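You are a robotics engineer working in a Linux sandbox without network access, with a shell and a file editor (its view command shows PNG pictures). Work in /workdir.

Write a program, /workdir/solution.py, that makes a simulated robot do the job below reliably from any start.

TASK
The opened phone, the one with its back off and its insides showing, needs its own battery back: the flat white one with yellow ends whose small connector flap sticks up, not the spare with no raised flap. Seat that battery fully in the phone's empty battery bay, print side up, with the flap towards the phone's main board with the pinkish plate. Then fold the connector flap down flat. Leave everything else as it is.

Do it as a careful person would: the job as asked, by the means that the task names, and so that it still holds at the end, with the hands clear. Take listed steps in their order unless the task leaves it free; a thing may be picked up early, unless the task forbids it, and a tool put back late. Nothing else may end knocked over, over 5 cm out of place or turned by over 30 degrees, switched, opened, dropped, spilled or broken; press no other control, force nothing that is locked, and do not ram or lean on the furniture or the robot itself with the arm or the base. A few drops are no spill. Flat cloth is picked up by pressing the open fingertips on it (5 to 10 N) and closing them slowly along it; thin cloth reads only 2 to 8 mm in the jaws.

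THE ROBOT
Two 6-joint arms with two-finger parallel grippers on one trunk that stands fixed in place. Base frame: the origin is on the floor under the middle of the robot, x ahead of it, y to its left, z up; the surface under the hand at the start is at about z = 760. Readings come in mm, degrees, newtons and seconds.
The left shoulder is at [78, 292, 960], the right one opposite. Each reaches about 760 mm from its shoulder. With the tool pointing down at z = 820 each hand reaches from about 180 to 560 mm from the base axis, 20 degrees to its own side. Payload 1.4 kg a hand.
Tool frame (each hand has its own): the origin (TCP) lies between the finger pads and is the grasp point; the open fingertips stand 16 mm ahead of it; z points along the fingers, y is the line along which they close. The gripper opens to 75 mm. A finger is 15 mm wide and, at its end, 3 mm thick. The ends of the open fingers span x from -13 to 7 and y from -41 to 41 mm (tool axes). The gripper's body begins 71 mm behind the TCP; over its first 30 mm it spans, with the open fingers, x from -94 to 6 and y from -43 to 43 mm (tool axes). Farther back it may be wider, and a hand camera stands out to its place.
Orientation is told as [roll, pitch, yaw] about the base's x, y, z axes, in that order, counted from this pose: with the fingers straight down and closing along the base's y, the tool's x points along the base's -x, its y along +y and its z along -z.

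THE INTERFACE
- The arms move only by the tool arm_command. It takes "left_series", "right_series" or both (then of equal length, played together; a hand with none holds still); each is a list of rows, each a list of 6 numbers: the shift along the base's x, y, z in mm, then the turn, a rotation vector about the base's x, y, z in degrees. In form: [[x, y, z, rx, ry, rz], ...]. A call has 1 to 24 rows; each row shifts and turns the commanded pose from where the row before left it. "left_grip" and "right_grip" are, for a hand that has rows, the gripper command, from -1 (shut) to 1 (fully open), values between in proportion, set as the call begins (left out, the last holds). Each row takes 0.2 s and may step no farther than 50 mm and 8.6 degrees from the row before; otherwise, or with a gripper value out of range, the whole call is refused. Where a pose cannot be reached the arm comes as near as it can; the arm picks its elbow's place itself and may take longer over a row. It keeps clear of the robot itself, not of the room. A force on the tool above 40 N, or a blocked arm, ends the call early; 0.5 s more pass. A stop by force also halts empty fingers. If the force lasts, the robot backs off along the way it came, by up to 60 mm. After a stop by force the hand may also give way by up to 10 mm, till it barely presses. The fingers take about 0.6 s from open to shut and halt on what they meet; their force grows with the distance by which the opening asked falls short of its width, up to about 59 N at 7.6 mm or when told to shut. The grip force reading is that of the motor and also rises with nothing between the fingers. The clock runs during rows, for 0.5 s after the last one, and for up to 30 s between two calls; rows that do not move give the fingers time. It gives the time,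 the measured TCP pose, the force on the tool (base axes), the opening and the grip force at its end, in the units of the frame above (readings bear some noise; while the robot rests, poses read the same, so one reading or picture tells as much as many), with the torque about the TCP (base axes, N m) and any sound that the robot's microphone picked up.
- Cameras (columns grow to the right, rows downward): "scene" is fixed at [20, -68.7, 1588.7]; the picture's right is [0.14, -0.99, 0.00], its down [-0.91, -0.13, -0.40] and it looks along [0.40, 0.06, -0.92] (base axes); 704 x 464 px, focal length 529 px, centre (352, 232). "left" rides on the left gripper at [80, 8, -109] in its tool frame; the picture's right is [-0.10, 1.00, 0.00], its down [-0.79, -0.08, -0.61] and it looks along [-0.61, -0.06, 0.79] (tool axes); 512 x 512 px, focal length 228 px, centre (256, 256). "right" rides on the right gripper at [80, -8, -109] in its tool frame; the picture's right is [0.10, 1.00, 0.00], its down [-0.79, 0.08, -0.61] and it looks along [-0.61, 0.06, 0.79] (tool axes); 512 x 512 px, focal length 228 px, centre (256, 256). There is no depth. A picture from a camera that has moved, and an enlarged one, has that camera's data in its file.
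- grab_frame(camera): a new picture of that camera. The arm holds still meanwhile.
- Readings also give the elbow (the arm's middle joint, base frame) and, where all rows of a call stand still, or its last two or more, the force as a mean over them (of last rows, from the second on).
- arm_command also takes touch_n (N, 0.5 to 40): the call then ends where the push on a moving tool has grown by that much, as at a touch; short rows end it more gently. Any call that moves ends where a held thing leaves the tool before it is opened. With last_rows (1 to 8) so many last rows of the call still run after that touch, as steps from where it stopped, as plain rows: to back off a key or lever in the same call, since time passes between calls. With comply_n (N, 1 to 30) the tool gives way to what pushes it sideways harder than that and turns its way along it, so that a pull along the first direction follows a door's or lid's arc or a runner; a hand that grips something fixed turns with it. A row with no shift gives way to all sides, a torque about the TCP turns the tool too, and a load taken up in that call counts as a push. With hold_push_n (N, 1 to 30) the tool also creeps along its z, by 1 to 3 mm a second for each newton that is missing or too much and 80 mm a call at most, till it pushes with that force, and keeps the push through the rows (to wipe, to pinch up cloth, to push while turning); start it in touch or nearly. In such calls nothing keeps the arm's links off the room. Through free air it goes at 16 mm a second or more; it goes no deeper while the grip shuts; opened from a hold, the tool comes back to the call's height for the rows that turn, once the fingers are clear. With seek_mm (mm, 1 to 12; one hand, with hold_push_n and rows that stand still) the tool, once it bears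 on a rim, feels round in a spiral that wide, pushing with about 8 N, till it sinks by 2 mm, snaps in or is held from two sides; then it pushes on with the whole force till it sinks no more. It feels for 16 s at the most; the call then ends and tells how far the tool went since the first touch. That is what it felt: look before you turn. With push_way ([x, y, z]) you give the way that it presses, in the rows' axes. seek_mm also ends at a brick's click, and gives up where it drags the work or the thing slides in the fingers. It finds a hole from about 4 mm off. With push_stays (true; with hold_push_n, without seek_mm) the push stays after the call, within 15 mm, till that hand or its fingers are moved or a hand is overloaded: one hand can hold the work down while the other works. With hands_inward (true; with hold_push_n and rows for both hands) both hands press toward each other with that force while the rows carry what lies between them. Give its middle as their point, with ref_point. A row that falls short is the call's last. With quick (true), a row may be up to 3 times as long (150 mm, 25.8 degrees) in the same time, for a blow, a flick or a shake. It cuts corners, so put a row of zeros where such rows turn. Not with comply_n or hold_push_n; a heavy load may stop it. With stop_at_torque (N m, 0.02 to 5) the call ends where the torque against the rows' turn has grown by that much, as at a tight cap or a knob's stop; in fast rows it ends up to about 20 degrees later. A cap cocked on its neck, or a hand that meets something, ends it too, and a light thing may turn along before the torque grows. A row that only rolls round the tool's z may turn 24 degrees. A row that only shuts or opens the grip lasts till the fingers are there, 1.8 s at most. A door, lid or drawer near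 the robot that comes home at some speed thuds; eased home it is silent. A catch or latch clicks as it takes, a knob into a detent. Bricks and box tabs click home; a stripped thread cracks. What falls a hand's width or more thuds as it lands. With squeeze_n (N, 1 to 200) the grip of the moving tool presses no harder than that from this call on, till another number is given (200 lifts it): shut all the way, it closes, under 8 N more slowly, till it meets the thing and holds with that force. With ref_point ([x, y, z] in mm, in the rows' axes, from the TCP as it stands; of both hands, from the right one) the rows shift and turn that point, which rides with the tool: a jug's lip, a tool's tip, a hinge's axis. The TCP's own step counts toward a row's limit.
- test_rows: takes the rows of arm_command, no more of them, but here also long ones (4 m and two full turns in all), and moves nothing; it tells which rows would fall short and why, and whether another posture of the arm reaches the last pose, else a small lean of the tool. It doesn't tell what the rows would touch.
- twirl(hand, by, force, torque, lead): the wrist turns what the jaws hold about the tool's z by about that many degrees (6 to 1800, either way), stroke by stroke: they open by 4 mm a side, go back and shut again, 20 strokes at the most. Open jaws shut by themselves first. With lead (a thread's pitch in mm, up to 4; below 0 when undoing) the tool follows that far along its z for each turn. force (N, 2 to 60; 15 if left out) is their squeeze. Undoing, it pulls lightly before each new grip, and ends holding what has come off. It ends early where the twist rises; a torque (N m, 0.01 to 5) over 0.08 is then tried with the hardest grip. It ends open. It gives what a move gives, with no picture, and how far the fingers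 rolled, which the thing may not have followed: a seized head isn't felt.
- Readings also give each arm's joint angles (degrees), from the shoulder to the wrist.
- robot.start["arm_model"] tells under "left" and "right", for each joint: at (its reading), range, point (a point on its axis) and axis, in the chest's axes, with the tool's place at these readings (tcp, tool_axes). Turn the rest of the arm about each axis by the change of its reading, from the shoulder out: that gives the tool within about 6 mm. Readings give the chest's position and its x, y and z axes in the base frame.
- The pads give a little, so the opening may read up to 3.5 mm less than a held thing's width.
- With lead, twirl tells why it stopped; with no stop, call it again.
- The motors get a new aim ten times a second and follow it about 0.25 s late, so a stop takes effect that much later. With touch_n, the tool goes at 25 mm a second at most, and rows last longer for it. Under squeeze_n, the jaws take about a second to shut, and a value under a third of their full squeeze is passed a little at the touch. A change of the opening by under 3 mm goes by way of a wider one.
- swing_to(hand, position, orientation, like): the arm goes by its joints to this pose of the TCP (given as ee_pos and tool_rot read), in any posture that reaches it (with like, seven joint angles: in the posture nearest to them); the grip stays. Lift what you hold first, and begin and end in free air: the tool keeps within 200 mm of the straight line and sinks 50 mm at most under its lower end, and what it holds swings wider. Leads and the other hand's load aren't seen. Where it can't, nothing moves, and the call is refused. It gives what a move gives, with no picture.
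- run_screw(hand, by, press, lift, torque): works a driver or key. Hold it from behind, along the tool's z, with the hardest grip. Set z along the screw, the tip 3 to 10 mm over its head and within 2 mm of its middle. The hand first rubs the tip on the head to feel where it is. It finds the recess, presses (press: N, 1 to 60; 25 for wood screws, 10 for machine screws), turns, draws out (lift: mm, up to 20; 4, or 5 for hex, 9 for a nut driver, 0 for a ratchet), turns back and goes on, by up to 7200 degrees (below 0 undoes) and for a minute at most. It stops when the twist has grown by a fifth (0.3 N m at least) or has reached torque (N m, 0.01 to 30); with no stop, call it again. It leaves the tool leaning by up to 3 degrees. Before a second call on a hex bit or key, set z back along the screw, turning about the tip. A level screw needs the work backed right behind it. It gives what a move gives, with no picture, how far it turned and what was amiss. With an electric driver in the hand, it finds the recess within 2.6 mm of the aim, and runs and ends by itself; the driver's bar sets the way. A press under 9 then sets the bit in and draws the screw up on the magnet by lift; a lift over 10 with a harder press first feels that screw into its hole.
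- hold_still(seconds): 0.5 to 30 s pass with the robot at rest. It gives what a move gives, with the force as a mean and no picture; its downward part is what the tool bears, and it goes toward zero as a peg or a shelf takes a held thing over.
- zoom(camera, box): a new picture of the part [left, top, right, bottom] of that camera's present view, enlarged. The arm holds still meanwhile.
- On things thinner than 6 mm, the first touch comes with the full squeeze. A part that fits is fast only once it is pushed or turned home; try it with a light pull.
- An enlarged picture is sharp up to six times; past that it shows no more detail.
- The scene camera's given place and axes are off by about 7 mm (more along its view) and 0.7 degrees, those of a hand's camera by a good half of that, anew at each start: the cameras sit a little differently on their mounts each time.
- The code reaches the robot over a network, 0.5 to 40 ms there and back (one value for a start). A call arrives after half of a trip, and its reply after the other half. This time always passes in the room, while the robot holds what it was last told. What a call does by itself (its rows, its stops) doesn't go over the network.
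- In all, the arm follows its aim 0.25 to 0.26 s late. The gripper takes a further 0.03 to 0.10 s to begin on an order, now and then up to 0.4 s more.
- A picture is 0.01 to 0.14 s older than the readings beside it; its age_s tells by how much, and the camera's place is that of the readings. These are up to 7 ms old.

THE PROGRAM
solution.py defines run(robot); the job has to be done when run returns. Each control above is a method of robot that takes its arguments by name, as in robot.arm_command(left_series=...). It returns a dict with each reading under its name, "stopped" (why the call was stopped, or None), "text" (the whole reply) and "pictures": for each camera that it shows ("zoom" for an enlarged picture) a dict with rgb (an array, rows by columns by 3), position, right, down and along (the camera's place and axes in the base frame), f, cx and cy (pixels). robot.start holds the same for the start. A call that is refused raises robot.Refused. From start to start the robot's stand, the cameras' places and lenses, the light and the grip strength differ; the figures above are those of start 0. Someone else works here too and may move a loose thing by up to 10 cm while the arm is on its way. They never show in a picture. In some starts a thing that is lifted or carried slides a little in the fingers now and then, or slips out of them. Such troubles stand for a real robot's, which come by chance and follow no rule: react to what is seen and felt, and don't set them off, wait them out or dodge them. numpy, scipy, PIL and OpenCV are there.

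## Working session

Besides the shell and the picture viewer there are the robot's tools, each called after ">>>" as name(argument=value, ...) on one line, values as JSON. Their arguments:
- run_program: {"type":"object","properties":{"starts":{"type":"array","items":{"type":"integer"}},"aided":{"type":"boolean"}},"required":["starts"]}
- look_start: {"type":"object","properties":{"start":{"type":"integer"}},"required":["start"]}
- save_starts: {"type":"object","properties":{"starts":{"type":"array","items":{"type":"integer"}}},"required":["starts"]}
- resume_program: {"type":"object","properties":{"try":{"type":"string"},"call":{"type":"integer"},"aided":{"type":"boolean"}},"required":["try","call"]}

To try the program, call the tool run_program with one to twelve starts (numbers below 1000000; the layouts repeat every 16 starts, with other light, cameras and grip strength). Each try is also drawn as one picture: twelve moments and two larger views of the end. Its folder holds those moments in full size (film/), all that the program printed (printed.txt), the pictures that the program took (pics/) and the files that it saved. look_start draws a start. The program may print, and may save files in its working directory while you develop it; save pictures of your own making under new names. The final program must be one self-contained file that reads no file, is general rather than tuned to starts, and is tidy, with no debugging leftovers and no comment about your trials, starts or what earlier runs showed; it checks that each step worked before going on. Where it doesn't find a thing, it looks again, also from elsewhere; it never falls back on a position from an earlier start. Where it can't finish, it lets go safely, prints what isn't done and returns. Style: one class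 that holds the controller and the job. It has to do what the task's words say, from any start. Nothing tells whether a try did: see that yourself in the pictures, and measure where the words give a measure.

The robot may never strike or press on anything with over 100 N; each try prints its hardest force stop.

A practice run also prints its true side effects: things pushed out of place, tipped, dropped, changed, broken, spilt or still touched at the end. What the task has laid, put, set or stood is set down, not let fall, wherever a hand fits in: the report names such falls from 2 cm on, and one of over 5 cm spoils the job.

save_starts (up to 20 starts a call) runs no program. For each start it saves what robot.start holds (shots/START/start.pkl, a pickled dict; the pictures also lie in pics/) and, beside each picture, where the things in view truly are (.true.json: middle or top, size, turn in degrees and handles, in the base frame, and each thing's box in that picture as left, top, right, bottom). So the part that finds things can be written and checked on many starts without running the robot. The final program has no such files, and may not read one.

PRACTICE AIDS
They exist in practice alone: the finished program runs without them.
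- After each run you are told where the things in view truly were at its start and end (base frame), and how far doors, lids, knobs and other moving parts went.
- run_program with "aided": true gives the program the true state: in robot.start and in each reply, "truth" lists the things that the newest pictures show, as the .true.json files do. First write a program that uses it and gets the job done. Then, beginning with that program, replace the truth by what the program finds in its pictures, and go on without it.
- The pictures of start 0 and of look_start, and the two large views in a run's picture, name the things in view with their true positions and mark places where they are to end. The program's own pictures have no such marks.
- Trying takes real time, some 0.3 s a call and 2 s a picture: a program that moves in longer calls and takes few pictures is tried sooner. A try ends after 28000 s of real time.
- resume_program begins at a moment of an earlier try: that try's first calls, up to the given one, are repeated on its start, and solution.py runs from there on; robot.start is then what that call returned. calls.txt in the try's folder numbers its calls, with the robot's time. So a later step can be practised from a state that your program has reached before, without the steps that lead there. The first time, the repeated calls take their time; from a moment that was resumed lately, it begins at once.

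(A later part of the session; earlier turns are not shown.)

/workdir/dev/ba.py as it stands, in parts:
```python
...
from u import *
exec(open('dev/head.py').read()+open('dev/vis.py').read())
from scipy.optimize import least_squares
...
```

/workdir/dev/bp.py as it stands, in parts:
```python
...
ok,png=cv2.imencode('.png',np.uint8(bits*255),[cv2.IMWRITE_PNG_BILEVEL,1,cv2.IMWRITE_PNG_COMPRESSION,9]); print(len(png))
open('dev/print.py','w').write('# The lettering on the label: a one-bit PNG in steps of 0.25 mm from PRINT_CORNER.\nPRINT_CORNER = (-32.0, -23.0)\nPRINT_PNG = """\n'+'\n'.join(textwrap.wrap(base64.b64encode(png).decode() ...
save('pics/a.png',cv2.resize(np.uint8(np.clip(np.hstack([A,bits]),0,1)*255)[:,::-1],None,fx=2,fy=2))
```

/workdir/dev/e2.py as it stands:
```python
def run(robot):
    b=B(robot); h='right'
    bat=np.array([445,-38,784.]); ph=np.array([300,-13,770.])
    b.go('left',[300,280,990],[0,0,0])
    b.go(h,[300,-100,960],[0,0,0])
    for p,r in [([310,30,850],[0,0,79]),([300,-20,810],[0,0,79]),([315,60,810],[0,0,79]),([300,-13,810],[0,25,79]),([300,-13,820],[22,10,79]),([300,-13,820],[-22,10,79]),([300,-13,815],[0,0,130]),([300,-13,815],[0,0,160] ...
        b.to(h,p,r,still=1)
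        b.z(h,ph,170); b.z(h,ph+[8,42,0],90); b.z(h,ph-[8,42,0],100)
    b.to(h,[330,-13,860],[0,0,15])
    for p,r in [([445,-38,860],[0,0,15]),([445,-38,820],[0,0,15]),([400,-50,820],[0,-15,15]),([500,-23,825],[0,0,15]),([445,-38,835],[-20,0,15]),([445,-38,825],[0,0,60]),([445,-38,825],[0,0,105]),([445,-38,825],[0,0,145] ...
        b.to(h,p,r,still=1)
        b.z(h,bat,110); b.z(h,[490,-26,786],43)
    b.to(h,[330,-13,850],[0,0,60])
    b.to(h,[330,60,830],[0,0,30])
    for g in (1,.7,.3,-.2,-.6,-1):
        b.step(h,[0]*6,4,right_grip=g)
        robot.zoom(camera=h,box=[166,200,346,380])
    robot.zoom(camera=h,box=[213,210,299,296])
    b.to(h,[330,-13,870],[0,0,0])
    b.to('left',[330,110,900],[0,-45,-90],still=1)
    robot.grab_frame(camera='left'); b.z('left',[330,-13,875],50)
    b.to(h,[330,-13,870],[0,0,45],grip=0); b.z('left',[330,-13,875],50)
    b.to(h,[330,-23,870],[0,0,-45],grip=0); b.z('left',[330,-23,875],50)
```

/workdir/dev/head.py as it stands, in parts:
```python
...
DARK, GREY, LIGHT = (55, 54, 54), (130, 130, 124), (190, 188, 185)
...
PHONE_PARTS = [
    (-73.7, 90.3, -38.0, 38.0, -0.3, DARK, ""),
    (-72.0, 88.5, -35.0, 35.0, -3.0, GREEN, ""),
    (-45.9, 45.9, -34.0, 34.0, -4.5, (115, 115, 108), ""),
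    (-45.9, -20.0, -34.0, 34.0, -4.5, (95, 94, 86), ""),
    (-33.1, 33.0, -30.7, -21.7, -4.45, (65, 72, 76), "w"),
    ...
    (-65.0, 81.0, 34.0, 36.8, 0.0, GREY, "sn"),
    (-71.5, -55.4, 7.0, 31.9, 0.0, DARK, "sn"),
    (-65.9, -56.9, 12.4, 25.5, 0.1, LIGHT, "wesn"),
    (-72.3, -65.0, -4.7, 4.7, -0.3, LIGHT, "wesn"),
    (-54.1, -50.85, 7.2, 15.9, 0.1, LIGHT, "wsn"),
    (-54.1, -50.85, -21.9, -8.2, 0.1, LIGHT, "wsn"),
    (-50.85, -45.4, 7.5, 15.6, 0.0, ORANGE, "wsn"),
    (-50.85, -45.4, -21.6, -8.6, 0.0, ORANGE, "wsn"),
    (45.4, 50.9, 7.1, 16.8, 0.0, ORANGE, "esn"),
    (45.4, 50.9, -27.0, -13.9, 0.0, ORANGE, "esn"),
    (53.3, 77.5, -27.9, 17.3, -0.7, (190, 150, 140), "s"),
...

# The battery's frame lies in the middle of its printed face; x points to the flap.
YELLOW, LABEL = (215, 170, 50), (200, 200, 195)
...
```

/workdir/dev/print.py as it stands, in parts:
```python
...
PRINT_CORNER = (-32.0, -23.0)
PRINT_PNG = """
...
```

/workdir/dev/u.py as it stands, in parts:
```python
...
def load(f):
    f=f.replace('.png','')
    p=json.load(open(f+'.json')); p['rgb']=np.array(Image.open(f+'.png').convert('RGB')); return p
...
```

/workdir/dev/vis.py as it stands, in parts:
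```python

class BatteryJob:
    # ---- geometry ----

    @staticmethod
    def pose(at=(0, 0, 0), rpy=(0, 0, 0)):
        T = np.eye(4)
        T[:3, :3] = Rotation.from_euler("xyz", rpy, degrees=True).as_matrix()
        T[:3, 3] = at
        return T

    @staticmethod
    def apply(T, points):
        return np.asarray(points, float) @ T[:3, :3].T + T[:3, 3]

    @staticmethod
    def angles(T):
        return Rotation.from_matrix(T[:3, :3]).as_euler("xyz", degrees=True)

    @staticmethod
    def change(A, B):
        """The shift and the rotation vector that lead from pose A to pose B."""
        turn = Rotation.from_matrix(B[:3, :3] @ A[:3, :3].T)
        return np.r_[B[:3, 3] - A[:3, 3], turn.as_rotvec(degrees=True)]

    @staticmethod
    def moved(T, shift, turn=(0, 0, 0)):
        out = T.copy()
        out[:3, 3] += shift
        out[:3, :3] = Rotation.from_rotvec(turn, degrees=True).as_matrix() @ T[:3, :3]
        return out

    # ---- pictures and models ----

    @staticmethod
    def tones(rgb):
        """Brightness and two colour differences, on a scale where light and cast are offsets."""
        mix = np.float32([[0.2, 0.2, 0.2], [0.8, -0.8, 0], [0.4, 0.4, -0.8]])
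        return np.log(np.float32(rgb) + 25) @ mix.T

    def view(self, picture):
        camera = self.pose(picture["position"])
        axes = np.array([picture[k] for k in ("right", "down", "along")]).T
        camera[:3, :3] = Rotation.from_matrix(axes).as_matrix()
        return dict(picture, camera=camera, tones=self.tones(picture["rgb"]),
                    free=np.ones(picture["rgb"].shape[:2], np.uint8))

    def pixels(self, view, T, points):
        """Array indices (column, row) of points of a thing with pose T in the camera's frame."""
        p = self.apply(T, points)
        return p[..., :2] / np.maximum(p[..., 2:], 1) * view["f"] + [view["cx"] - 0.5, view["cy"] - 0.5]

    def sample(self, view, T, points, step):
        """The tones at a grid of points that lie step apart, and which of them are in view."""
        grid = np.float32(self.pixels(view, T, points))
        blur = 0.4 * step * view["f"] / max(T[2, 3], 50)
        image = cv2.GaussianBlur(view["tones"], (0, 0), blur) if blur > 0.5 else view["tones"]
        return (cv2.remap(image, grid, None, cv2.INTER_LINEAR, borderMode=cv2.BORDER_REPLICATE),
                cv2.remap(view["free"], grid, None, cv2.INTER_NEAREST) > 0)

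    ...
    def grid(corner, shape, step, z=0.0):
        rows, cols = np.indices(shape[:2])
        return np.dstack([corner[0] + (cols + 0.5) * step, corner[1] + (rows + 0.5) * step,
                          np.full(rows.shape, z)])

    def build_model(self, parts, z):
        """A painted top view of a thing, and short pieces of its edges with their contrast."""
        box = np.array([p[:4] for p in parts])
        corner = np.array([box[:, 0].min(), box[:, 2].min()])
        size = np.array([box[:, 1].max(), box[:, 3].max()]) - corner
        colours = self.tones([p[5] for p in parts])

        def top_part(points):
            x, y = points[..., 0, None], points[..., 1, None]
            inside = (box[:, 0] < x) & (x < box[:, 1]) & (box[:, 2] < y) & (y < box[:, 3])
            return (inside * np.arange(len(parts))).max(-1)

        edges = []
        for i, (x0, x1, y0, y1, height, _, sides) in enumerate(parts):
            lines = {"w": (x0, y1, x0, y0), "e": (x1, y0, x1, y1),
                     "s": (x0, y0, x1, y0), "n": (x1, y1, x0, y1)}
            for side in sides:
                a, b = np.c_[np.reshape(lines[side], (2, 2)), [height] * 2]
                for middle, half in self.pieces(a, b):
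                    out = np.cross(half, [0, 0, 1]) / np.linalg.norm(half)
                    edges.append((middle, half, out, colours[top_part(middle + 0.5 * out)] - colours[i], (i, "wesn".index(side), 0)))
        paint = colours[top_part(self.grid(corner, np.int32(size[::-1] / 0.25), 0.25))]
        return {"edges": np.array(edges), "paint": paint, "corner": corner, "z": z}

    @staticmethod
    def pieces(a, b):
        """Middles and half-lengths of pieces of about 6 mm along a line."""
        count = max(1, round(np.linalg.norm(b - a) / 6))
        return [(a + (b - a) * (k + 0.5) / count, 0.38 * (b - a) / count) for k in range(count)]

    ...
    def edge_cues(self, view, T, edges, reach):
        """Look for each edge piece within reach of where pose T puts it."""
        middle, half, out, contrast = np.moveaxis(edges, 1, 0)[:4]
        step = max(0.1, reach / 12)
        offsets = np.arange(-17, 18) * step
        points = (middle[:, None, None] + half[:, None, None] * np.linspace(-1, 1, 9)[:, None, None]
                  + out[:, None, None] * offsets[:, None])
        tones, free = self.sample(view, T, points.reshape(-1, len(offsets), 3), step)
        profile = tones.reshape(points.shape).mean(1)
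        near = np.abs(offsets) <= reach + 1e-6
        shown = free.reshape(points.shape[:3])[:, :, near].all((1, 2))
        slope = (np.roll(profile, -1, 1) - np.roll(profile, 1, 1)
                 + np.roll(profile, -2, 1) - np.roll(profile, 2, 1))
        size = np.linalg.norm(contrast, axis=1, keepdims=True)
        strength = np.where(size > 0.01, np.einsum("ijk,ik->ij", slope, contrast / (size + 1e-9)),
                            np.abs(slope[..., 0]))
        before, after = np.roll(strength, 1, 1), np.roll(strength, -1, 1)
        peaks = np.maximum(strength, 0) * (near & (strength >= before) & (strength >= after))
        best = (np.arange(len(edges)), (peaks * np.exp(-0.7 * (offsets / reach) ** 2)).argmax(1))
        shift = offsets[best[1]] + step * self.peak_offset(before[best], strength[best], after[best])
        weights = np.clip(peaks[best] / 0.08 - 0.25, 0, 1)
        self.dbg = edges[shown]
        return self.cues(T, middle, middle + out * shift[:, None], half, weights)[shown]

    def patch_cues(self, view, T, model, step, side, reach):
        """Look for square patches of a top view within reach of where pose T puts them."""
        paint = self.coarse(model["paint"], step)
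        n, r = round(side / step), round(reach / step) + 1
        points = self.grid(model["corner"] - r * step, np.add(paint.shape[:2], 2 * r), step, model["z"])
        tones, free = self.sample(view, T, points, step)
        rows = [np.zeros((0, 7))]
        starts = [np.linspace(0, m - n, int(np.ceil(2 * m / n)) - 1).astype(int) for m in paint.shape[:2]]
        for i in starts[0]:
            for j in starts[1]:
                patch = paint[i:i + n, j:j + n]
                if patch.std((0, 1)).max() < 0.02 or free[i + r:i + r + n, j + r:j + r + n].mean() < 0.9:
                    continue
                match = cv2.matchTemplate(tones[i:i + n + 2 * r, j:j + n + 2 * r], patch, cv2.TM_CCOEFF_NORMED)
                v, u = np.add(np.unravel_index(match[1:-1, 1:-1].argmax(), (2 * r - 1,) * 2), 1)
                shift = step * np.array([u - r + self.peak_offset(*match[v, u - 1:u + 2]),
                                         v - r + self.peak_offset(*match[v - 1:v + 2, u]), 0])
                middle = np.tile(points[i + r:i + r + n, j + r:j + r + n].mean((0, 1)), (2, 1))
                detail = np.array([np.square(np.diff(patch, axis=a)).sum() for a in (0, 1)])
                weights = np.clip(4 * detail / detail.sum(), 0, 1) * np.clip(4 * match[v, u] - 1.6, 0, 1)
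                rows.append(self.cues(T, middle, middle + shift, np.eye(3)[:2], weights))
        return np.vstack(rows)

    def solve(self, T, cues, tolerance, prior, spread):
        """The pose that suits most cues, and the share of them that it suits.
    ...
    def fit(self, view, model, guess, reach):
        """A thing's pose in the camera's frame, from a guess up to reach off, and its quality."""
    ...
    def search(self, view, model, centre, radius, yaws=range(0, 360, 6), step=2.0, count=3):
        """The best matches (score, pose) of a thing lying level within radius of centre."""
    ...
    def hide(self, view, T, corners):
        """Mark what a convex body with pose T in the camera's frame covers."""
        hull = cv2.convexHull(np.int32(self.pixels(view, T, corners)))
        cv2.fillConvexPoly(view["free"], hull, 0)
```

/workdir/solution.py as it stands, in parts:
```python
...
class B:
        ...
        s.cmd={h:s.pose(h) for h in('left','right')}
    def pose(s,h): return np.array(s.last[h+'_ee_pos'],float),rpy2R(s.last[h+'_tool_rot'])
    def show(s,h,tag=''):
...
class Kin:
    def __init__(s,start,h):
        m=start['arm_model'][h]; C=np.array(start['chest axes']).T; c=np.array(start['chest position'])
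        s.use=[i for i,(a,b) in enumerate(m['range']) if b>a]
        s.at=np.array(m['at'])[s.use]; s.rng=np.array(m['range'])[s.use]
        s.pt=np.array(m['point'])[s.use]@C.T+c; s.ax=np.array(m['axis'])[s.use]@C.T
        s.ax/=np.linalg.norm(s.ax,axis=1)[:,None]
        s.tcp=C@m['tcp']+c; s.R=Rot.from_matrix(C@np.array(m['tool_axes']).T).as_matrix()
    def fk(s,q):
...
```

View /workdir/pics/a.png

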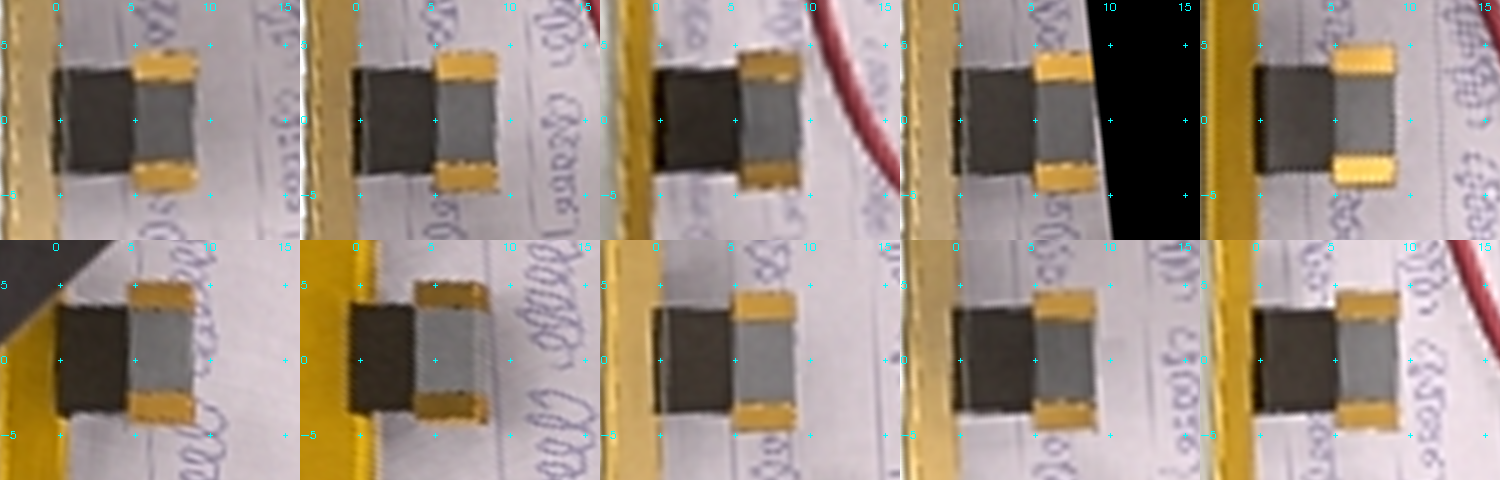

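```bash
cd /workdir; python3 - <<'E'
s=open('dev/head.py').read()
for a,b in [('(-71.5, -55.4, 7.0, 31.9, 0.0,','(-71.5, -55.4, 7.15, 31.8, -0.35,'),('(-54.1, -50.85, 7.2, 15.9,','(-54.1, -50.85, 7.0, 15.9,'),('-21.9, -8.2, 0.1','-21.9, -8.0, 0.1'),('7.5, 15.6, 0.0, O','7.0, 15.9, 0.1, O'),('-21.6, -8.6, 0.0, O','-21.9, -8.0, 0.1, O'),('7.1, 16.8, 0.0','6.9, 16.5, 0.1'),('-27.0, -13.9, 0.0','-26.7, -13.6, 0.1')]:
    assert a in s; s=s.replace(a,b)
s=s[:s.index("# The battery's frame")].rstrip()+'''
BAY = np.array([45.9, 34.0])  # half its length and width

# The battery's frame lies in the middle of its printed face; x points to the flap.
YELLOW, LABEL = (205, 160, 45), (200, 200, 195)
BATTERY_PARTS = [
    (-44.0, 39.8, -31.6, 31.6, 0.0, LABEL, ""),
    (-42.0, 37.55, -29.7, 29.7, 0.0, LABEL, "wesn"),
    (-44.3, -42.0, -31.6, 1.5, 0.0, YELLOW, "n"),
    (39.8, 44.35, -31.6, 31.6, -0.9, YELLOW, "w"),
]
BATTERY = np.array([44.2, 31.6])  # half its length and width
THICKNESS = 4.5
HINGE = (43.7, -3.0, 0.0)
FLAP_PARTS = [
    (0.0, 8.8, -4.5, 4.5, 0.0, (110, 108, 100), ""),
    (0.0, 4.8, -3.5, 3.5, 0.0, DARK, ""),
    (4.8, 8.8, -4.5, 4.5, 0.5, (185, 135, 65), ""),
    (4.8, 8.8, -2.75, 2.75, 0.5, (120, 120, 120), ""),
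]
'''+open('dev/print.py').read()+'''
# The hand's frame lies between the ends of its fingers; z runs up them, x away from the camera.
TCP_IN_HAND = (0.5, 0.0, 16.0)
CAMERA_AT = (-79.5, -8.0, 125.0)
CAMERA_AXES = [(-0.0975, 0.9952, 0.0), (0.7864, 0.0770, 0.6128), (0.6099, 0.0597, -0.7902)]
# A finger, with y counted from its pad: lines (from, to, outward) of its outline, and its hull.
FINGER_OUTLINE = [
    ((-4.5, 3.65, 1.8), (-4.5, 7.25, 21.6), (0, 0.98, -0.18)),
    ((-3.5, 0.0, 0.0), (4.0, 0.0, 0.0), (0, -1, 0)),
    ((7.6, 0.0, 2.1), (16.9, 0.0, 12.5), (0, -1, 0)),
    ((-5.5, 1.2, 0.0), (-5.5, 2.3, 0.0), (-0.79, 0, -0.61)),
]
FINGER_HULL = [(-7, -1, -1), (-7, 4.5, -1), (6, -1, -1), (-7, 33, 73), (70, -1, 73), (-7, -1, 73)]

BENCH_Z = 760.0
WORK_AREA = (400.0, 0.0)
REST = {"left": (280.0, 290.0, 990.0), "right": (260.0, -220.0, 990.0)}
SQUEEZE = 25.0
'''
open('dev/head.py','w').write(s)
s=open('dev/vis.py').read()
s=s.replace(', (i, "wesn".index(side), 0)))','))').replace('np.moveaxis(edges, 1, 0)[:4]','np.moveaxis(edges, 1, 0)').replace("        self.dbg = edges[shown]\n","")
s=s.replace('''                    edges.append((middle, half, out, colours[top_part(middle + 0.5 * out)] - colours[i]))
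''','''                    contrast = colours[top_part(middle + 0.5 * out)] - colours[i]
                    edges.append((middle, half, out, contrast))
''')
s=s.replace('''        return {"edges": np.array(edges), "paint": paint, "corner": corner, "z": z}
''','''        outline = np.c_[corner + size * [(0, 0), (0, 1), (1, 1), (1, 0)], np.zeros(4)]
        return {"edges": np.array(edges), "paint": paint, "corner": corner, "z": z, "outline": outline}

    @staticmethod
    def add_print(model):
        png = np.frombuffer(base64.b64decode(PRINT_PNG), np.uint8)
        ink = (cv2.imdecode(png, cv2.IMREAD_GRAYSCALE) > 0)[..., None] * np.float32([-0.35, 0, 0])
        col, row = np.int32(np.round((PRINT_CORNER - model["corner"]) / 0.25))
        model["paint"][row:row + ink.shape[0], col:col + ink.shape[1]] += ink
        model["print"] = {"paint": ink, "corner": np.array(PRINT_CORNER), "z": 0.0, "fine": True}
''')
s=s.replace('''        rows = [np.zeros((0, 7))]
''','''        if model.get("fine"):
            paint, tones = (a[..., 0] - cv2.GaussianBlur(a[..., 0], (0, 0), 5) for a in (paint, tones))
        rows = [np.zeros((0, 7))]
''').replace('patch.std((0, 1)).max() < 0.02','patch.std((0, 1)).max() < 0.03')
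a=s.index('    def view(self'); b=s.index('    def pixels')
s=s[:a]+s[b:]
s=s.replace('''class BatteryJob:
''','''class BatteryJob:
    """The right hand does the work, steered by its own camera."""

    def __init__(self, robot):
        self.robot = robot
        self.now = robot.start
        self.models = {"phone": self.build_model(PHONE_PARTS, -3.0),
                       "battery": self.build_model(BATTERY_PARTS, 0.0),
                       "flap": self.build_model(FLAP_PARTS, 0.5)}
        self.add_print(self.models["battery"])
        self.mount = self.pose(CAMERA_AT)
        self.mount[:3, :3] = Rotation.from_matrix(np.transpose(CAMERA_AXES)).as_matrix()
        self.skew = np.zeros(3)  # turns the hand's orientation as read into the true one
        self.aim = self.tcp()
        self.places = {}
        self.undone = ["the battery is not seated", "the flap is not folded down"]

''')
open('dev/vis.py','w').write(s)
E
cat > dev/ctl.py <<'E'

    # ---- looking ----

    def view(self, picture, on_hand):
        view = dict(picture, tones=self.tones(picture["rgb"]),
                    free=np.ones(picture["rgb"].shape[:2], np.uint8))
        if on_hand:
            view["camera"] = self.hand() @ self.mount
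            for side in (-1, 1):
                self.hide(view, np.linalg.inv(self.mount), self.on_finger(FINGER_HULL, side))
            body = [(x, y, z) for x, z in ((-7, 70), (0, 300)) for y in (-70, 70)]
            self.hide(view, np.linalg.inv(self.mount), body)
        else:
            axes = np.transpose([picture[k] for k in ("right", "down", "along")])
            view["camera"] = self.pose(picture["position"])
            view["camera"][:3, :3] = Rotation.from_matrix(axes).as_matrix()
        return view

    def on_finger(self, points, side):
        return np.add(points, (0, self.now["right_finger_gap"] / 2, 0)) * (1, side, 1)

    def whole_view(self, camera):
        return self.view(self.robot.grab_frame(camera=camera)["pictures"][camera], camera == "right")

    def close_view(self, camera, points, margin):
        """An enlarged picture that takes in the points, with a margin in pixels."""
        lens = self.view(self.robot.start["pictures"][camera], camera == "right")
        size = np.array(lens["rgb"].shape[1::-1])
        at = np.clip(self.pixels(lens, np.linalg.inv(lens["camera"]), points), 0, size)
        share = np.clip(((np.ptp(at, axis=0) + 2 * margin) / size).max(), 1 / 6, 1)
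        low = np.clip((at.min(0) + at.max(0) - share * size) / 2, 0, size - share * size)
        reply = self.robot.zoom(camera=camera, box=np.int32([*low, *(low + share * size)]).tolist())
        return self.view(reply["pictures"]["zoom"], camera == "right")

    def outline(self, name, T=None):
        return self.apply(self.places[name] if T is None else T, self.models[name]["outline"])

    def measure(self, view, name, guess, reach):
        """A thing's pose in the base frame, or None if the picture doesn't show it near the guess."""
        T, quality = self.fit(view, self.models[name], np.linalg.inv(view["camera"]) @ guess, reach)
        T = view["camera"] @ T
        self.log("  fit", name, reach, round(quality, 2), T)  #DBG
        return T if quality > 0.55 and T[2, 2] > 0.7 else None

    def flap_angle(self, view, battery):
        """How far the flap of the battery at this pose stands up; None if it shows no flap."""
        model, angles, scores = self.models["flap"], np.arange(-10, 72, 2), []
        points = self.grid(model["corner"] - (0, 0.25), np.add(model["paint"].shape[:2], (2, 0)), 0.25, model["z"])
        for angle in angles:
            T = np.linalg.inv(view["camera"]) @ battery @ self.pose(HINGE, (0, -angle, 0))
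            tones, free = self.sample(view, T, points, 0.25)
            scores.append(free.all() * cv2.matchTemplate(tones, model["paint"], cv2.TM_CCOEFF_NORMED).max())
        self.log("  flap", angles[np.argmax(scores)], round(max(scores), 2))  #DBG
        return angles[np.argmax(scores)] if max(scores) > 0.45 else None

    def calibrate_camera(self):
        """Find where the hand's camera really sits from how it sees the open fingers."""
        edges = np.array([(middle, half, np.multiply(out, (1, side, 1)), (1, 0.5, 0.1))
                          for side in (-1, 1) for a, b, out in FINGER_OUTLINE
                          for middle, half in self.pieces(*self.on_finger([a, b], side))])
        view = self.close_view("right", self.apply(self.hand(), edges[:, 0]), 22)
        view["free"][:] = 1
        T = np.linalg.inv(self.mount)
        shifts = np.mgrid[-12:12.1:0.6, -12:12.1:0.6, -12:12.1:1.5].reshape(3, -1).T
        points = edges[:, 0] + (shifts @ T[:3, :3])[:, None]
        outer, inner = (self.sample(view, T, points + d * edges[:, 2], 0.6)[0] for d in (0.7, -0.7))
        score = np.clip((outer - inner) @ edges[0, 3], -0.1, 0.15).sum(1)
        T = guess = self.moved(T, shifts[score.argmax()])
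        for reach in (1.2, 0.7):
            T, quality = self.solve(T, self.edge_cues(view, T, edges, reach), 0.2, guess, (5, 0.25))
        self.log("mount", quality, np.linalg.inv(T)[:3, 3] - CAMERA_AT, self.change(guess, T))  #DBG
        if quality >= 0.55:
            self.mount = np.linalg.inv(T)
        return quality >= 0.55

    def spot(self, view, camera, name, centre, radius):
        """Search a whole picture for a thing, and check each match in an enlarged one."""
        for score, guess in self.search(view, self.models[name], centre, radius):
            self.log(" match", camera, name, round(score, 2), guess)  #DBG
            if score < 0.3:
                break
            close = self.close_view(camera, self.outline(name, guess), 15)
            T = self.measure(close, name, guess, 12)
            if T is not None and (name == "phone" or self.flap_angle(close, T) is not None):
                self.places[name] = T
                return True
        return False

    def find(self, name):
        """Look for a thing: from where the hand is, with the scene camera, then from over the bench."""
        height = self.places[name][2, 3] if name in self.places else BENCH_Z + 15
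        if name in self.places:
            self.rise(height + 70)
            if self.spot(self.whole_view("right"), "right", name, self.places[name][:3, 3], 150):
                return
            self.rest()
        if self.spot(self.whole_view("scene"), "scene", name, (*WORK_AREA, height), 280):
            return
        for x, y in ((300, -40), (340, 80), (300, -140)):
            self.travel(self.pose((x, y, REST["right"][2] - 20), (0, 0, 30)))
            if self.spot(self.whole_view("right"), "right", name, (*WORK_AREA, height), 280):
                return
        raise RuntimeError(f"the {name} was not found")

    def look(self, *names, reach=6):
        """Measure things near their last places in one hand picture; tells which are not there.

        The battery comes first, since it may cover part of the phone.
        """
        self.seen = view = self.close_view("right", np.vstack([self.outline(n) for n in names]), 10 + reach)
        missing = []
        for name in names:
            found = (self.measure(view, name, self.places[name], r) for r in (3, 6, 12, 24) if r >= reach)
            T = next((T for T in found if T is not None), None)
            if T is None:
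                missing.append(name)
                continue
            self.places[name] = T
            if name == "battery":
                box = [(x, y, z) for x in (-45, 45) for y in (-32.3, 32.3) for z in (0, -THICKNESS)]
                self.seen = dict(view, free=view["free"].copy())
                self.hide(view, np.linalg.inv(view["camera"]) @ T, box)
        return missing

    def level_by_phone(self):
        """The phone lies flat, so the tilt that it seems to have is the hand's own."""
        before = self.hand()
        self.skew = self.skew + np.degrees(np.cross(self.places["phone"][:3, 2], (0, 0, 1)))
        self.places["phone"] = self.hand() @ np.linalg.inv(before) @ self.places["phone"]
        self.log("skew", self.skew, self.places["phone"])  #DBG

    # ---- the arm ----

    def tcp(self, side="right"):
        return self.pose(self.now[side + "_ee_pos"], self.now[side + "_tool_rot"])

    def hand(self):
        return self.moved(self.tcp() @ self.pose(np.negative(TCP_IN_HAND)), 0, self.skew)

    def tcp_for(self, hand):
        return self.moved(hand, 0, -self.skew) @ self.pose(TCP_IN_HAND)

    def joint_room(self, hand):
        """By how many degrees the joints stay inside their useful range at this pose."""
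        arm = self.robot.start["arm_model"]["right"]
        chest = self.pose(self.now["chest position"])
        chest[:3, :3] = np.transpose(self.now["chest axes"])
        goal = np.linalg.inv(chest) @ self.tcp_for(hand) @ self.pose(rpy=(0, 180, 0))
        tool = self.pose(arm["tcp"])
        tool[:3, :3] = np.transpose(arm["tool_axes"])
        low, high = np.transpose(arm["range"])
        low[3] += 22  # a stretched elbow steers poorly
        joints = np.array(arm["at"])
        for _ in range(40):
            T, points, axes = np.eye(4), [], []
            for point, axis, angle in zip(arm["point"], np.array(arm["axis"]), joints - arm["at"]):
                points.append(self.apply(T, point))
                axes.append(T[:3, :3] @ axis)
                T = T @ self.moved(self.pose(point), 0, axis * angle) @ self.pose(np.negative(point))
            T = T @ tool
            error = self.change(T, goal)
            if np.abs(error).max() < 0.2:
                return np.minimum(joints - low, high - joints)[high > low].min()
            J = np.c_[np.radians(np.cross(axes, T[:3, 3] - points)), axes].T
            step = np.linalg.solve(J.T @ J + 0.01 * np.eye(len(joints)), J.T @ error)
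            joints = np.clip(joints + step * min(1, 20 / np.abs(step).max()), low, high)
        return -np.abs(error).max()

    def command(self, rows, gap=None, **options):
        """Play rows on the right arm; tells whether they ran to their end."""
        if gap is not None:
            options["right_grip"] = float(np.clip(gap / 37.5 - 1, -1, 1))
        for first in range(0, len(rows), 24):
            part = np.array(rows[first:first + 24], float)
            self.now = self.robot.arm_command(right_series=part.tolist(), **options)
            for row in part:
                self.aim = self.moved(self.aim, row[:3], row[3:])
            self.trace()  #DBG
            if self.now["stopped"] or np.linalg.norm(self.lag()[:3]) > 35:
                self.aim = self.tcp()
                return False
        return True

    def lag(self):
        return self.change(self.tcp(), self.aim)

    def grip(self, gap, squeeze=SQUEEZE):
        self.command(np.zeros((6, 6)), gap, squeeze_n=squeeze)

    @staticmethod
    def eased(move, pace):
        """Rows for a move that starts and ends gently; pace is its mean speed in mm a row."""
        count = int(max(np.linalg.norm(move[:3]) / pace, np.linalg.norm(move[3:]) / 5)) + 1
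        return np.outer(np.diff(0.5 - 0.5 * np.cos(np.linspace(0, np.pi, count + 1))), move)

    def travel(self, hand, pace=20):
        return self.command(self.eased(self.change(self.aim, self.tcp_for(hand)), pace))

    def rise(self, height):
        hand = self.hand()
        if hand[2, 3] < height - 5:
            goal = self.moved(hand, (0, 0, height - hand[2, 3]))
            self.travel(self.within_reach(goal), 12)

    def within_reach(self, hand):
        """The pose, with the wrist leaned towards the shoulder if the arm needs that."""
        way = hand[:3, 3] - self.robot.start["arm_model"]["right"]["point"][0]
        axis = np.array([way[1], -way[0], 0]) / np.hypot(*way[:2])
        leaned = (self.moved(hand, 0, axis * lean) for lean in range(0, 30, 4))
        return next((T for T in leaned if self.joint_room(T) > 4), hand)

    def rest(self):
        self.rise(BENCH_Z + 100)
        x, y, z = REST["right"]
        if self.hand()[2, 3] < z - 20:
            self.travel(self.pose((x, max(self.hand()[1, 3], y), z - 10), (0, 0, self.angles(self.hand())[2] / 2)), 25)
        self.travel(self.pose((x, y, z)), 25)

    def settle(self, hand, tolerance, tries=10):
        """Work the soft, sticking arm onto a pose; tolerance is (across, up and down, degrees)."""
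        limits = np.repeat(tolerance, (2, 1, 3))
        for _ in range(tries):
            error = self.change(self.tcp(), self.tcp_for(hand))
            if (np.abs(error) < limits).all():
                return True
            step = np.clip(self.lag() + 0.7 * error, -np.abs(error) - MAX_LAG, np.abs(error) + MAX_LAG) - self.lag()
            self.command(self.eased(step, 6))
        return False

    def press(self, hand, depth):
        """Bring the fingertips down on a spot, then aim depth deeper than they have got."""
        for _ in range(25):
            before = self.hand()
            step = 0.5 * self.change(before, hand) * (before[2, 3] - hand[2, 3] > 1.5)
            step[2] = -2.5
            if not self.command([step]) or self.lag()[2] < -depth:
                break
        return self.hand()[2, 3] - hand[2, 3]

    # ---- the job ----

    def grasp(self, lean, height=0.0):
        """The hand's pose in the battery's frame, its lowest corner this high over the underside."""
        return self.pose((0, 0, height - THICKNESS + 5 * abs(np.sin(np.radians(lean)))), (0, lean, 0))

    def choose_lean(self, *frames):
        """The most upright lean of the fingers with which the arm works freely at all these frames."""
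        leans = (0, -5, -10, -15, -20, -25, -30, -35, 10, 20)
        rooms = []
        for lean in leans:
            rooms.append(min(self.joint_room(T @ self.grasp(lean, h)) for T in frames for h in (0, 35)))
            if rooms[-1] > 8:
                break
        self.log("lean", leans[np.argmax(rooms)], rooms)  #DBG
        return leans[np.argmax(rooms)]

    def visit(self, name, lean, height):
        """Hover over a thing and measure it, following it if it has been moved."""
        for _ in range(4):
            self.rise(self.places[name][2, 3] + height - 15)
            self.travel(self.within_reach(self.places[name] @ self.grasp(lean, height)))
            if not self.look(name, reach=24):
                return
            self.find(name)
        raise RuntimeError(f"the {name} could not be measured")

    def prepare(self):
        move = self.change(self.tcp("left"), self.pose(REST["left"]))
        self.now = self.robot.arm_command(left_series=self.eased(move, 25).tolist())
        self.rest()
        self.find("phone")
        self.find("battery")
        over = self.places["phone"] @ self.grasp(0, 170)
        self.travel(self.within_reach(self.moved(over, (REST["right"][0] - over[0, 3], 0, 0))))
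        for height in (70, 50, 90, 110):
            self.visit("phone", 0, height)
            if self.calibrate_camera() and not self.look("phone"):
                self.level_by_phone()
                return
        raise RuntimeError("the fingers could not be made out in the hand's camera")

    def pick(self):
        """Take the battery by its long sides; gives its pose in the hand, or None."""
        self.grip(75)
        lean = self.choose_lean(self.places["battery"], self.places["phone"])
        self.visit("battery", lean, 60)
        lean = self.choose_lean(self.places["battery"], self.places["phone"])
        for height in (25, 10):
            before = self.places["battery"]
            self.settle(before @ self.grasp(lean, height), (height / 8, height / 5, 1.0))
            if self.look("battery") or np.abs(self.change(before, self.places["battery"])).max() > height / 2:
                return None
        self.settle(self.places["battery"] @ self.grasp(lean, 0.2), (1.5, 0.7, 1.0))
        if self.look("battery", reach=3):
            return None
        self.log("before grip", np.linalg.inv(self.places["battery"]) @ self.hand())  #DBG
        self.grip(0)
        self.look("battery", reach=3)
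        held = np.linalg.inv(self.hand()) @ self.places["battery"]
        self.log("gripped", np.linalg.inv(held))  #DBG
        self.travel(self.moved(self.hand(), (0, 0, 18)), 4)
        self.places["battery"] = self.hand() @ held
        if self.look("battery", reach=3):
            return None
        held = np.linalg.inv(self.hand()) @ self.places["battery"]
        self.log("lifted", np.linalg.inv(held))  #DBG
        return held

    def in_bay(self):
        """The battery's pose in the bay, its least play to the walls and its corners' heights."""
        T = np.linalg.inv(self.places["phone"]) @ self.places["battery"]
        corners = self.apply(T, [(x * BATTERY[0], y * BATTERY[1], 0) for x in (-1, 1) for y in (-1, 1)])
        self.log("in bay", T, (BAY - np.abs(corners[:, :2])).min(0), corners[:, 2])  #DBG
        return T, (BAY - np.abs(corners[:, :2])).min(), corners[:, 2]

    def lay_in(self, held):
        """Carry the battery low over the bench, line it up with the bay and let go in its mouth."""
        def over_bay(height):
            return self.places["phone"] @ self.pose((0, 0, THICKNESS + height)) @ np.linalg.inv(held)

        self.travel(over_bay(max(20, self.hand()[2, 3] - self.places["phone"][2, 3])), 12)
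        height = 8
        for _ in range(14):
            self.places["battery"] = self.hand() @ held
            if self.look("battery", "phone", reach=3):
                return False
            held = np.linalg.inv(self.hand()) @ self.places["battery"]
            self.log("held", np.linalg.inv(held))  #DBG
            T, play, tops = self.in_bay()
            if play > 0.8 and tops.mean() < THICKNESS + 2.5:
                self.grip(72)
                self.look("battery", "phone", reach=3)  #DBG
                self.in_bay()  #DBG
                self.travel(self.moved(self.hand(), (0, 0, 25)), 6)
                return True
            if tops.mean() < THICKNESS + 12 and play > -2:
                height = 1
            self.settle(over_bay(height), (0.6, 1.3, 0.5) if height < 2 else (1.2, 2, 0.8))
        return False

    def seated(self):
        if self.look("battery", "phone", reach=3):
            return False
        _, play, tops = self.in_bay()
        return play > -0.6 and tops.max() < 1.8

    def push_at(self, spot, lean):
        target = self.places["battery"] @ self.pose(spot) @ self.grasp(lean, THICKNESS)
        self.settle(self.moved(target, (0, 0, 14)), (1.5, 3, 1.5))
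        self.look("battery", "phone", reach=3)
        target = self.places["battery"] @ self.pose(spot) @ self.grasp(lean, THICKNESS)
        self.settle(self.moved(target, (0, 0, 10)), (1, 2.5, 1.5))
        self.log("pressed", self.press(target, 14))  #DBG
        self.look("battery", "phone", reach=3)  #DBG
        self.log("at", np.linalg.inv(self.places["battery"]) @ self.hand())  #DBG
        self.travel(self.moved(self.hand(), (0, 0, 22)), 6)

    def work(self):
        self.prepare()
        held = self.pick()
        self.lay_in(held)
        self.seated()
        self.grip(0)
        lean = self.choose_lean(self.places["battery"] @ self.pose(HINGE))
        self.push_at((0, 0, 0), lean)
        self.seated()
        self.push_at(np.add(HINGE, (6, 0, 0)), lean)
        self.grip(75)
        self.travel(self.places["battery"] @ self.grasp(lean, 30))
        self.seated()
        self.flap_angle(self.seen, self.places["battery"])
        self.rest()

    def log(self, *a):  #DBG
        with np.printoptions(precision=2, suppress=True, linewidth=200):  #DBG
            print(*[np.r_[x[:3, 3], self.angles(x)] if getattr(x, "shape", 0) == (4, 4) else x for x in a])  #DBG
  #DBG
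    def trace(self):  #DBG
        n = self.now  #DBG
        extra = [l for l in n["text"].split("\n") if not l.startswith(("clock", "left", "right_", "right j", "chest"))]  #DBG
        self.log("    .", n["clock"], self.hand().round(3), "lag", self.lag()[:3].round(1), n["right_ft_force"], n["right_finger_gap"], n["right_finger_force"], n["stopped"] or "", *extra)  #DBG


def run(robot):
    BatteryJob(robot).work()
    for t in robot.grab_frame(camera="right").get("truth", []):  #DBG
        if "batter" in t["name"] or t["name"] == "opened phone": print(t)  #DBG
    print(" " * 1500)  #DBG
E
echo 'MAX_LAG = np.array([10, 10, 12, 3, 3, 3])' >> dev/head.py
cat dev/head.py dev/vis.py dev/ctl.py > solution.py
cat > dev/t1.py <<'E'
import sys,pickle,json,time; sys.path.insert(0,'.')
from solution import *
np.set_printoptions(precision=1,suppress=True,linewidth=200)
class Rb:
    def __init__(s,st): s.start=st
    def zoom(s,camera,box): return {'pictures':{'zoom':s.start['pictures'][camera]}}
for s in range(16):
    st=pickle.load(open(f'shots/{s}/start.pkl','rb')); J=BatteryJob(Rb(st))
    ph=np.array([t for t in json.load(open(f'shots/{s}/pics/000_scene.true.json'))['things'] if t['name']=='opened phone'][0]['centre'])
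    v=J.view(st['pictures']['scene'],False); t=time.time(); o=[]
    for n,d in(('phone',(-1.6,-8,0)),('battery',(147,-22,0))):
        c=J.search(v,J.models[n],(400,0,775),280); o+=[n,[round(x[0],2) for x in c],(c[0][1][:3,3]-ph-d)[:2],round(J.angles(c[0][1])[2])]
    print(s,*o,round(time.time()-t,1),end=' ')
    J.calibrate_camera()
E
python3 dev/t1.py
```

```text
0 phone [0.8, 0.35, 0.31] [-5.4 -1.2] 78 battery [0.73, 0.61, 0.57] [ 5.2 -2.7] 18 2.9 mount 0.7 [-3.71 -0.2   2.33] [-0.27  0.35 -0.38 -0.02 -0.03 -0.11]
1 phone [0.84, 0.35, 0.33] [ 1.4 -9.7] 78 battery [0.86, 0.74, 0.68] [ 3.  -7.2] 18 2.3 mount 0.55 [ 9.68  0.68 -7.51] [-0.26  0.52  0.11  0.01  0.02  0.06]
2 phone [0.8, 0.33, 0.33] [1.8 6.1] 78 battery [0.92, 0.69, 0.66] [5.  7.6] 18 2.3 mount 0.65 [-1.72  1.02  0.16] [ 0.07  1.17 -0.39  0.    0.02  0.02]
3 phone [0.68, 0.3, 0.28] [-7.  -9.1] 78 battery [0.88, 0.69, 0.66] [ -4.3 -12.1] 18 2.4 mount 0.6 [-5.86  4.42  6.  ] [-0.09 -0.65  3.55  0.01  0.02  0.07]
4 phone [0.75, 0.33, 0.32] [7.5 9.4] 78 battery [0.62, 0.54, 0.53] [13.9 11.1] 18 2.2 mount 0.7 [1.4  2.26 0.61] [-0.2  -0.46  1.    0.    0.04 -0.03]
5 phone [0.72, 0.36, 0.32] [ 4.1 -2.5] 78 battery [0.85, 0.67, 0.63] [ 6.8 -4.4] 18 2.3 mount 0.65 [-1.93  4.6  -6.7 ] [ 0.03 -0.69  1.61 -0.01 -0.01  0.06]
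6 phone [0.76, 0.35, 0.32] [6.1 4.5] 78 battery [0.89, 0.68, 0.66] [7.2 4.2] 18 2.3 mount 0.6 [-1.71 -2.49 -1.31] [ 0.01 -0.03  0.15 -0.01  0.03  0.16]
7 phone [0.78, 0.33, 0.33] [-1.3 -3. ] 78 battery [0.64, 0.61, 0.58] [ 2.3 -6.6] 12 2.3 mount 0.65 [ 2.55 -1.16 -7.34] [ 0.27  0.75 -1.29  0.01  0.02  0.05]
8 phone [0.83, 0.36, 0.34] [13.8 -4.6] 78 battery [0.78, 0.65, 0.59] [23.3 -3.7] 12 2.4 mount 0.65 [ 3.95  3.59 -4.27] [ 0.43  0.49 -1.49 -0.02  0.01 -0.03]
9 phone [0.82, 0.37, 0.37] [-2.3 -6. ] 78 battery [0.72, 0.66, 0.66] [-3.3 -6.8] 12 3.3 mount 0.7 [-4.7   3.22  2.72] [-0.04  0.59  0.32 -0.    0.01 -0.05]
10 phone [0.8, 0.37, 0.3] [-9.1 -1.4] 78 battery [0.58, 0.57, 0.57] [-128.5  244.6] -114 3.7 mount 0.7 [ 2.93  1.13 -4.52] [ 0.44  0.44 -0.92 -0.03  0.03  0.06]
11 phone [0.85, 0.33, 0.33] [-5.4 -8.7] 78 battery [0.86, 0.69, 0.66] [-2.7 -7.5] 18 3.3 mount 0.55 [-2.81  2.57  6.29] [-0.36  0.5   0.52  0.02  0.02  0.04]
12 phone [0.78, 0.34, 0.3] [ 1.7 10.6] 78 battery [0.82, 0.63, 0.58] [ 3.2 11.8] 18 3.3 mount 0.5 [-2.76  1.28  5.65] [-0.33 -0.15  0.08 -0.02 -0.    0.1 ]
13 phone [0.75, 0.32, 0.31] [-8.4  6.2] 78 battery [0.73, 0.67, 0.66] [-5.1  4.5] 12 3.1 mount 0.6 [ 2.51  6.66 -4.74] [ 0.19  1.06 -1.18 -0.02 -0.02  0.06]
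14 phone [0.83, 0.31, 0.3] [ 1.7 -4.1] 78 battery [0.84, 0.67, 0.64] [ 4.9 -5. ] 18 3.5 mount 0.7 [-0.38  2.08 -2.21] [ 0.29  0.95 -1.64 -0.02  0.01 -0.07]
15 phone [0.71, 0.34, 0.33] [ 0.7 10.4] 78 battery [0.73, 0.64, 0.6] [ 1.9 10.8] 18 3.4 mount 0.6 [ 6.77 -0.09 -8.44] [-0.5   0.45 -0.29  0.   -0.02 -0.02]
```

>>> run_program(starts=[0], aided=true)

```text
start 0: the program ran to its end; ended at 92 s after 94 calls; force stops 0; side effects: none; picture: runs/007_start0/film.png
truly, at the start (base frame, mm): opened phone middle [300.0, -13.0, 766.0], turned -101.0 degrees; battery connector middle [493.0, -25.0, 788.0], turned to 40.0 degrees (shut 0.0, open 70.0); dark blue phone middle [453.0, -192.0, 903.0], turned -120.0 degrees; multimeter hold button middle [321.0, -258.0, 799.0], slid to -0.0 (shut 0.0, open 2.0); phone stand middle [456.0, -194.0, 835.0], turned -120.0 degrees; multimeter dial middle [291.0, -275.0, 801.0], turned to 0.0 degrees (shut 0.0, open 225.0); black test probe middle [334.0, -229.0, 769.0], turned 179.0 degrees; screen glue tube middle [338.0, -175.0, 771.0], turned -171.0 degrees; red test probe middle [354.0, -208.0, 766.0], turned -160.0 degrees; multimeter light button middle [318.0, -297.0, 799.0], slid to -0.0 (shut 0.0, open 2.0); brass nozzle middle [378.0, -218.0, 766.0], turned -134.0 degrees; solder reel middle [375.0, 233.0, 778.0], turned -90.0 degrees; glue tube cap middle [273.0, -186.0, 772.0], turned -171.0 degrees; multimeter middle [297.0, -276.0, 787.0], turned -95.0 degrees; yellow jumper wire spool middle [405.0, -242.0, 769.0], turned -90.0 degrees; sleeved phone display middle [464.0, 207.0, 782.0], turned -147.0 degrees
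truly, at the end (base frame, mm): opened phone middle [300.0, -14.0, 766.0], turned -101.0 degrees; battery connector middle [311.0, 26.0, 771.0], turned to -0.4 degrees (shut 0.0, open 70.0); multimeter dial middle [291.0, -275.0, 801.0], turned to 0.0 degrees (shut 0.0, open 225.0); multimeter hold button middle [321.0, -258.0, 799.0], slid to -0.0 (shut 0.0, open 2.0); dark blue phone middle [453.0, -192.0, 903.0], turned -120.0 degrees; multimeter light button middle [318.0, -297.0, 799.0], slid to -0.0 (shut 0.0, open 2.0); black test lead middle [213.0, -262.0, 787.0]; multimeter middle [297.0, -276.0, 787.0], turned -95.0 degrees; solder reel middle [375.0, 233.0, 778.0], turned -90.0 degrees; glue tube cap middle [273.0, -186.0, 772.0], turned -171.0 degrees; black test probe middle [334.0, -229.0, 769.0], turned 179.0 degrees; left mouse button middle [290.0, -335.0, 786.0], turned to -0.0 degrees (shut 0.0, open 1.0); screen glue tube middle [338.0, -175.0, 771.0], turned -171.0 degrees; red test probe middle [354.0, -208.0, 766.0], turned -160.0 degrees; mouse wheel middle [295.0, -345.0, 782.0], turned to 0.0 degrees (shut 0.0, open 360.0); right mouse button middle [292.0, -357.0, 786.0], turned to -0.0 degrees (shut 0.0, open 1.0)
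truly, parts that move: battery connector turns from 0 (shut) to 70 (open) degrees: 40 at the start, -0.5 to 40 on the way, -0.4 at the end; multimeter hold button slides from 0 (shut) to 2 (open) mm: -0 at the start, -0 to -0 on the way, -0 at the end; multimeter dial turns from 0 (shut) to 225 (open) degrees: 0 at the start, 0 to 0 on the way, 0 at the end; multimeter light button slides from 0 (shut) to 2 (open) mm: -0 at the start, -0 to -0 on the way, -0 at the end; left mouse button turns from 0 (shut) to 1 (open) degrees: -0 at the start, -0 to -0 on the way, -0 at the end; mouse wheel turns from 0 (shut) to 360 (open) degrees: 0 at the start, 0 to 0 on the way, 0 at the end; right mouse button turns from 0 (shut) to 1 (open) degrees: -0 at the start, -0 to -0 on the way, -0 at the end; opened phone volume button slides from 0 (shut) to 1 (open) mm: -0 at the start, -0 to -0 on the way, -0 at the end
0.0 
    . 85.4 [293.78 -11.99 788.01   0.15   0.62  80.27] lag [0.8 0.8 3.9] [4.6, 7.0, -2.3] 74.5 0.1 
  fit battery 3 1.0 [294.47 -10.98 767.4   -0.24  -0.08  80.27]
  fit phone 3 0.94 [294.41 -11.91 768.72  -0.18  -0.31  80.13]
in bay [ 0.92  0.1  -1.33 -0.05  0.23  0.14] [0.7  2.19] [-1.13 -1.19 -1.47 -1.53]
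  flap 10 0.68
    . 87.3 [291.9  -14.99 852.01   0.63   1.41  80.22] lag [1.7 2.8 8. ] [-0.8, 0.6, -2.0] 74.5 0.1 
    . 89.7 [259.77 -14.99 975.43  -0.17   0.52  40.41] lag [ 0.1 -0.1  4.6] [-0.8, -0.9, -2.5] 74.5 0.0 
    . 92.0 [ 261.88 -219.56  988.76   -0.06   -0.17    0.17] lag [-1.8 -0.5  1.2] [3.9, 1.9, 3.1] 74.5 0.1 
{'name': 'opened phone', 'centre': [300.0, -14.0, 766.0], 'size': [164.0, 76.0, 8.0], 'yaw': -101.0, 'tilt': 0, 'foot_top_z': [762.0, 770.0]}
{'name': 'battery connector', 'centre': [311.0, 26.0, 771.0], 'handles': [[311.0, 28.0, 771.0]], 'moves': 'turns', 'axis': [0.98, -0.19, 0.0], 'pivot': [310.0, 21.0, 770.0], 'now': -0.4, 'shut_open': [0.0, 70.0]}
```

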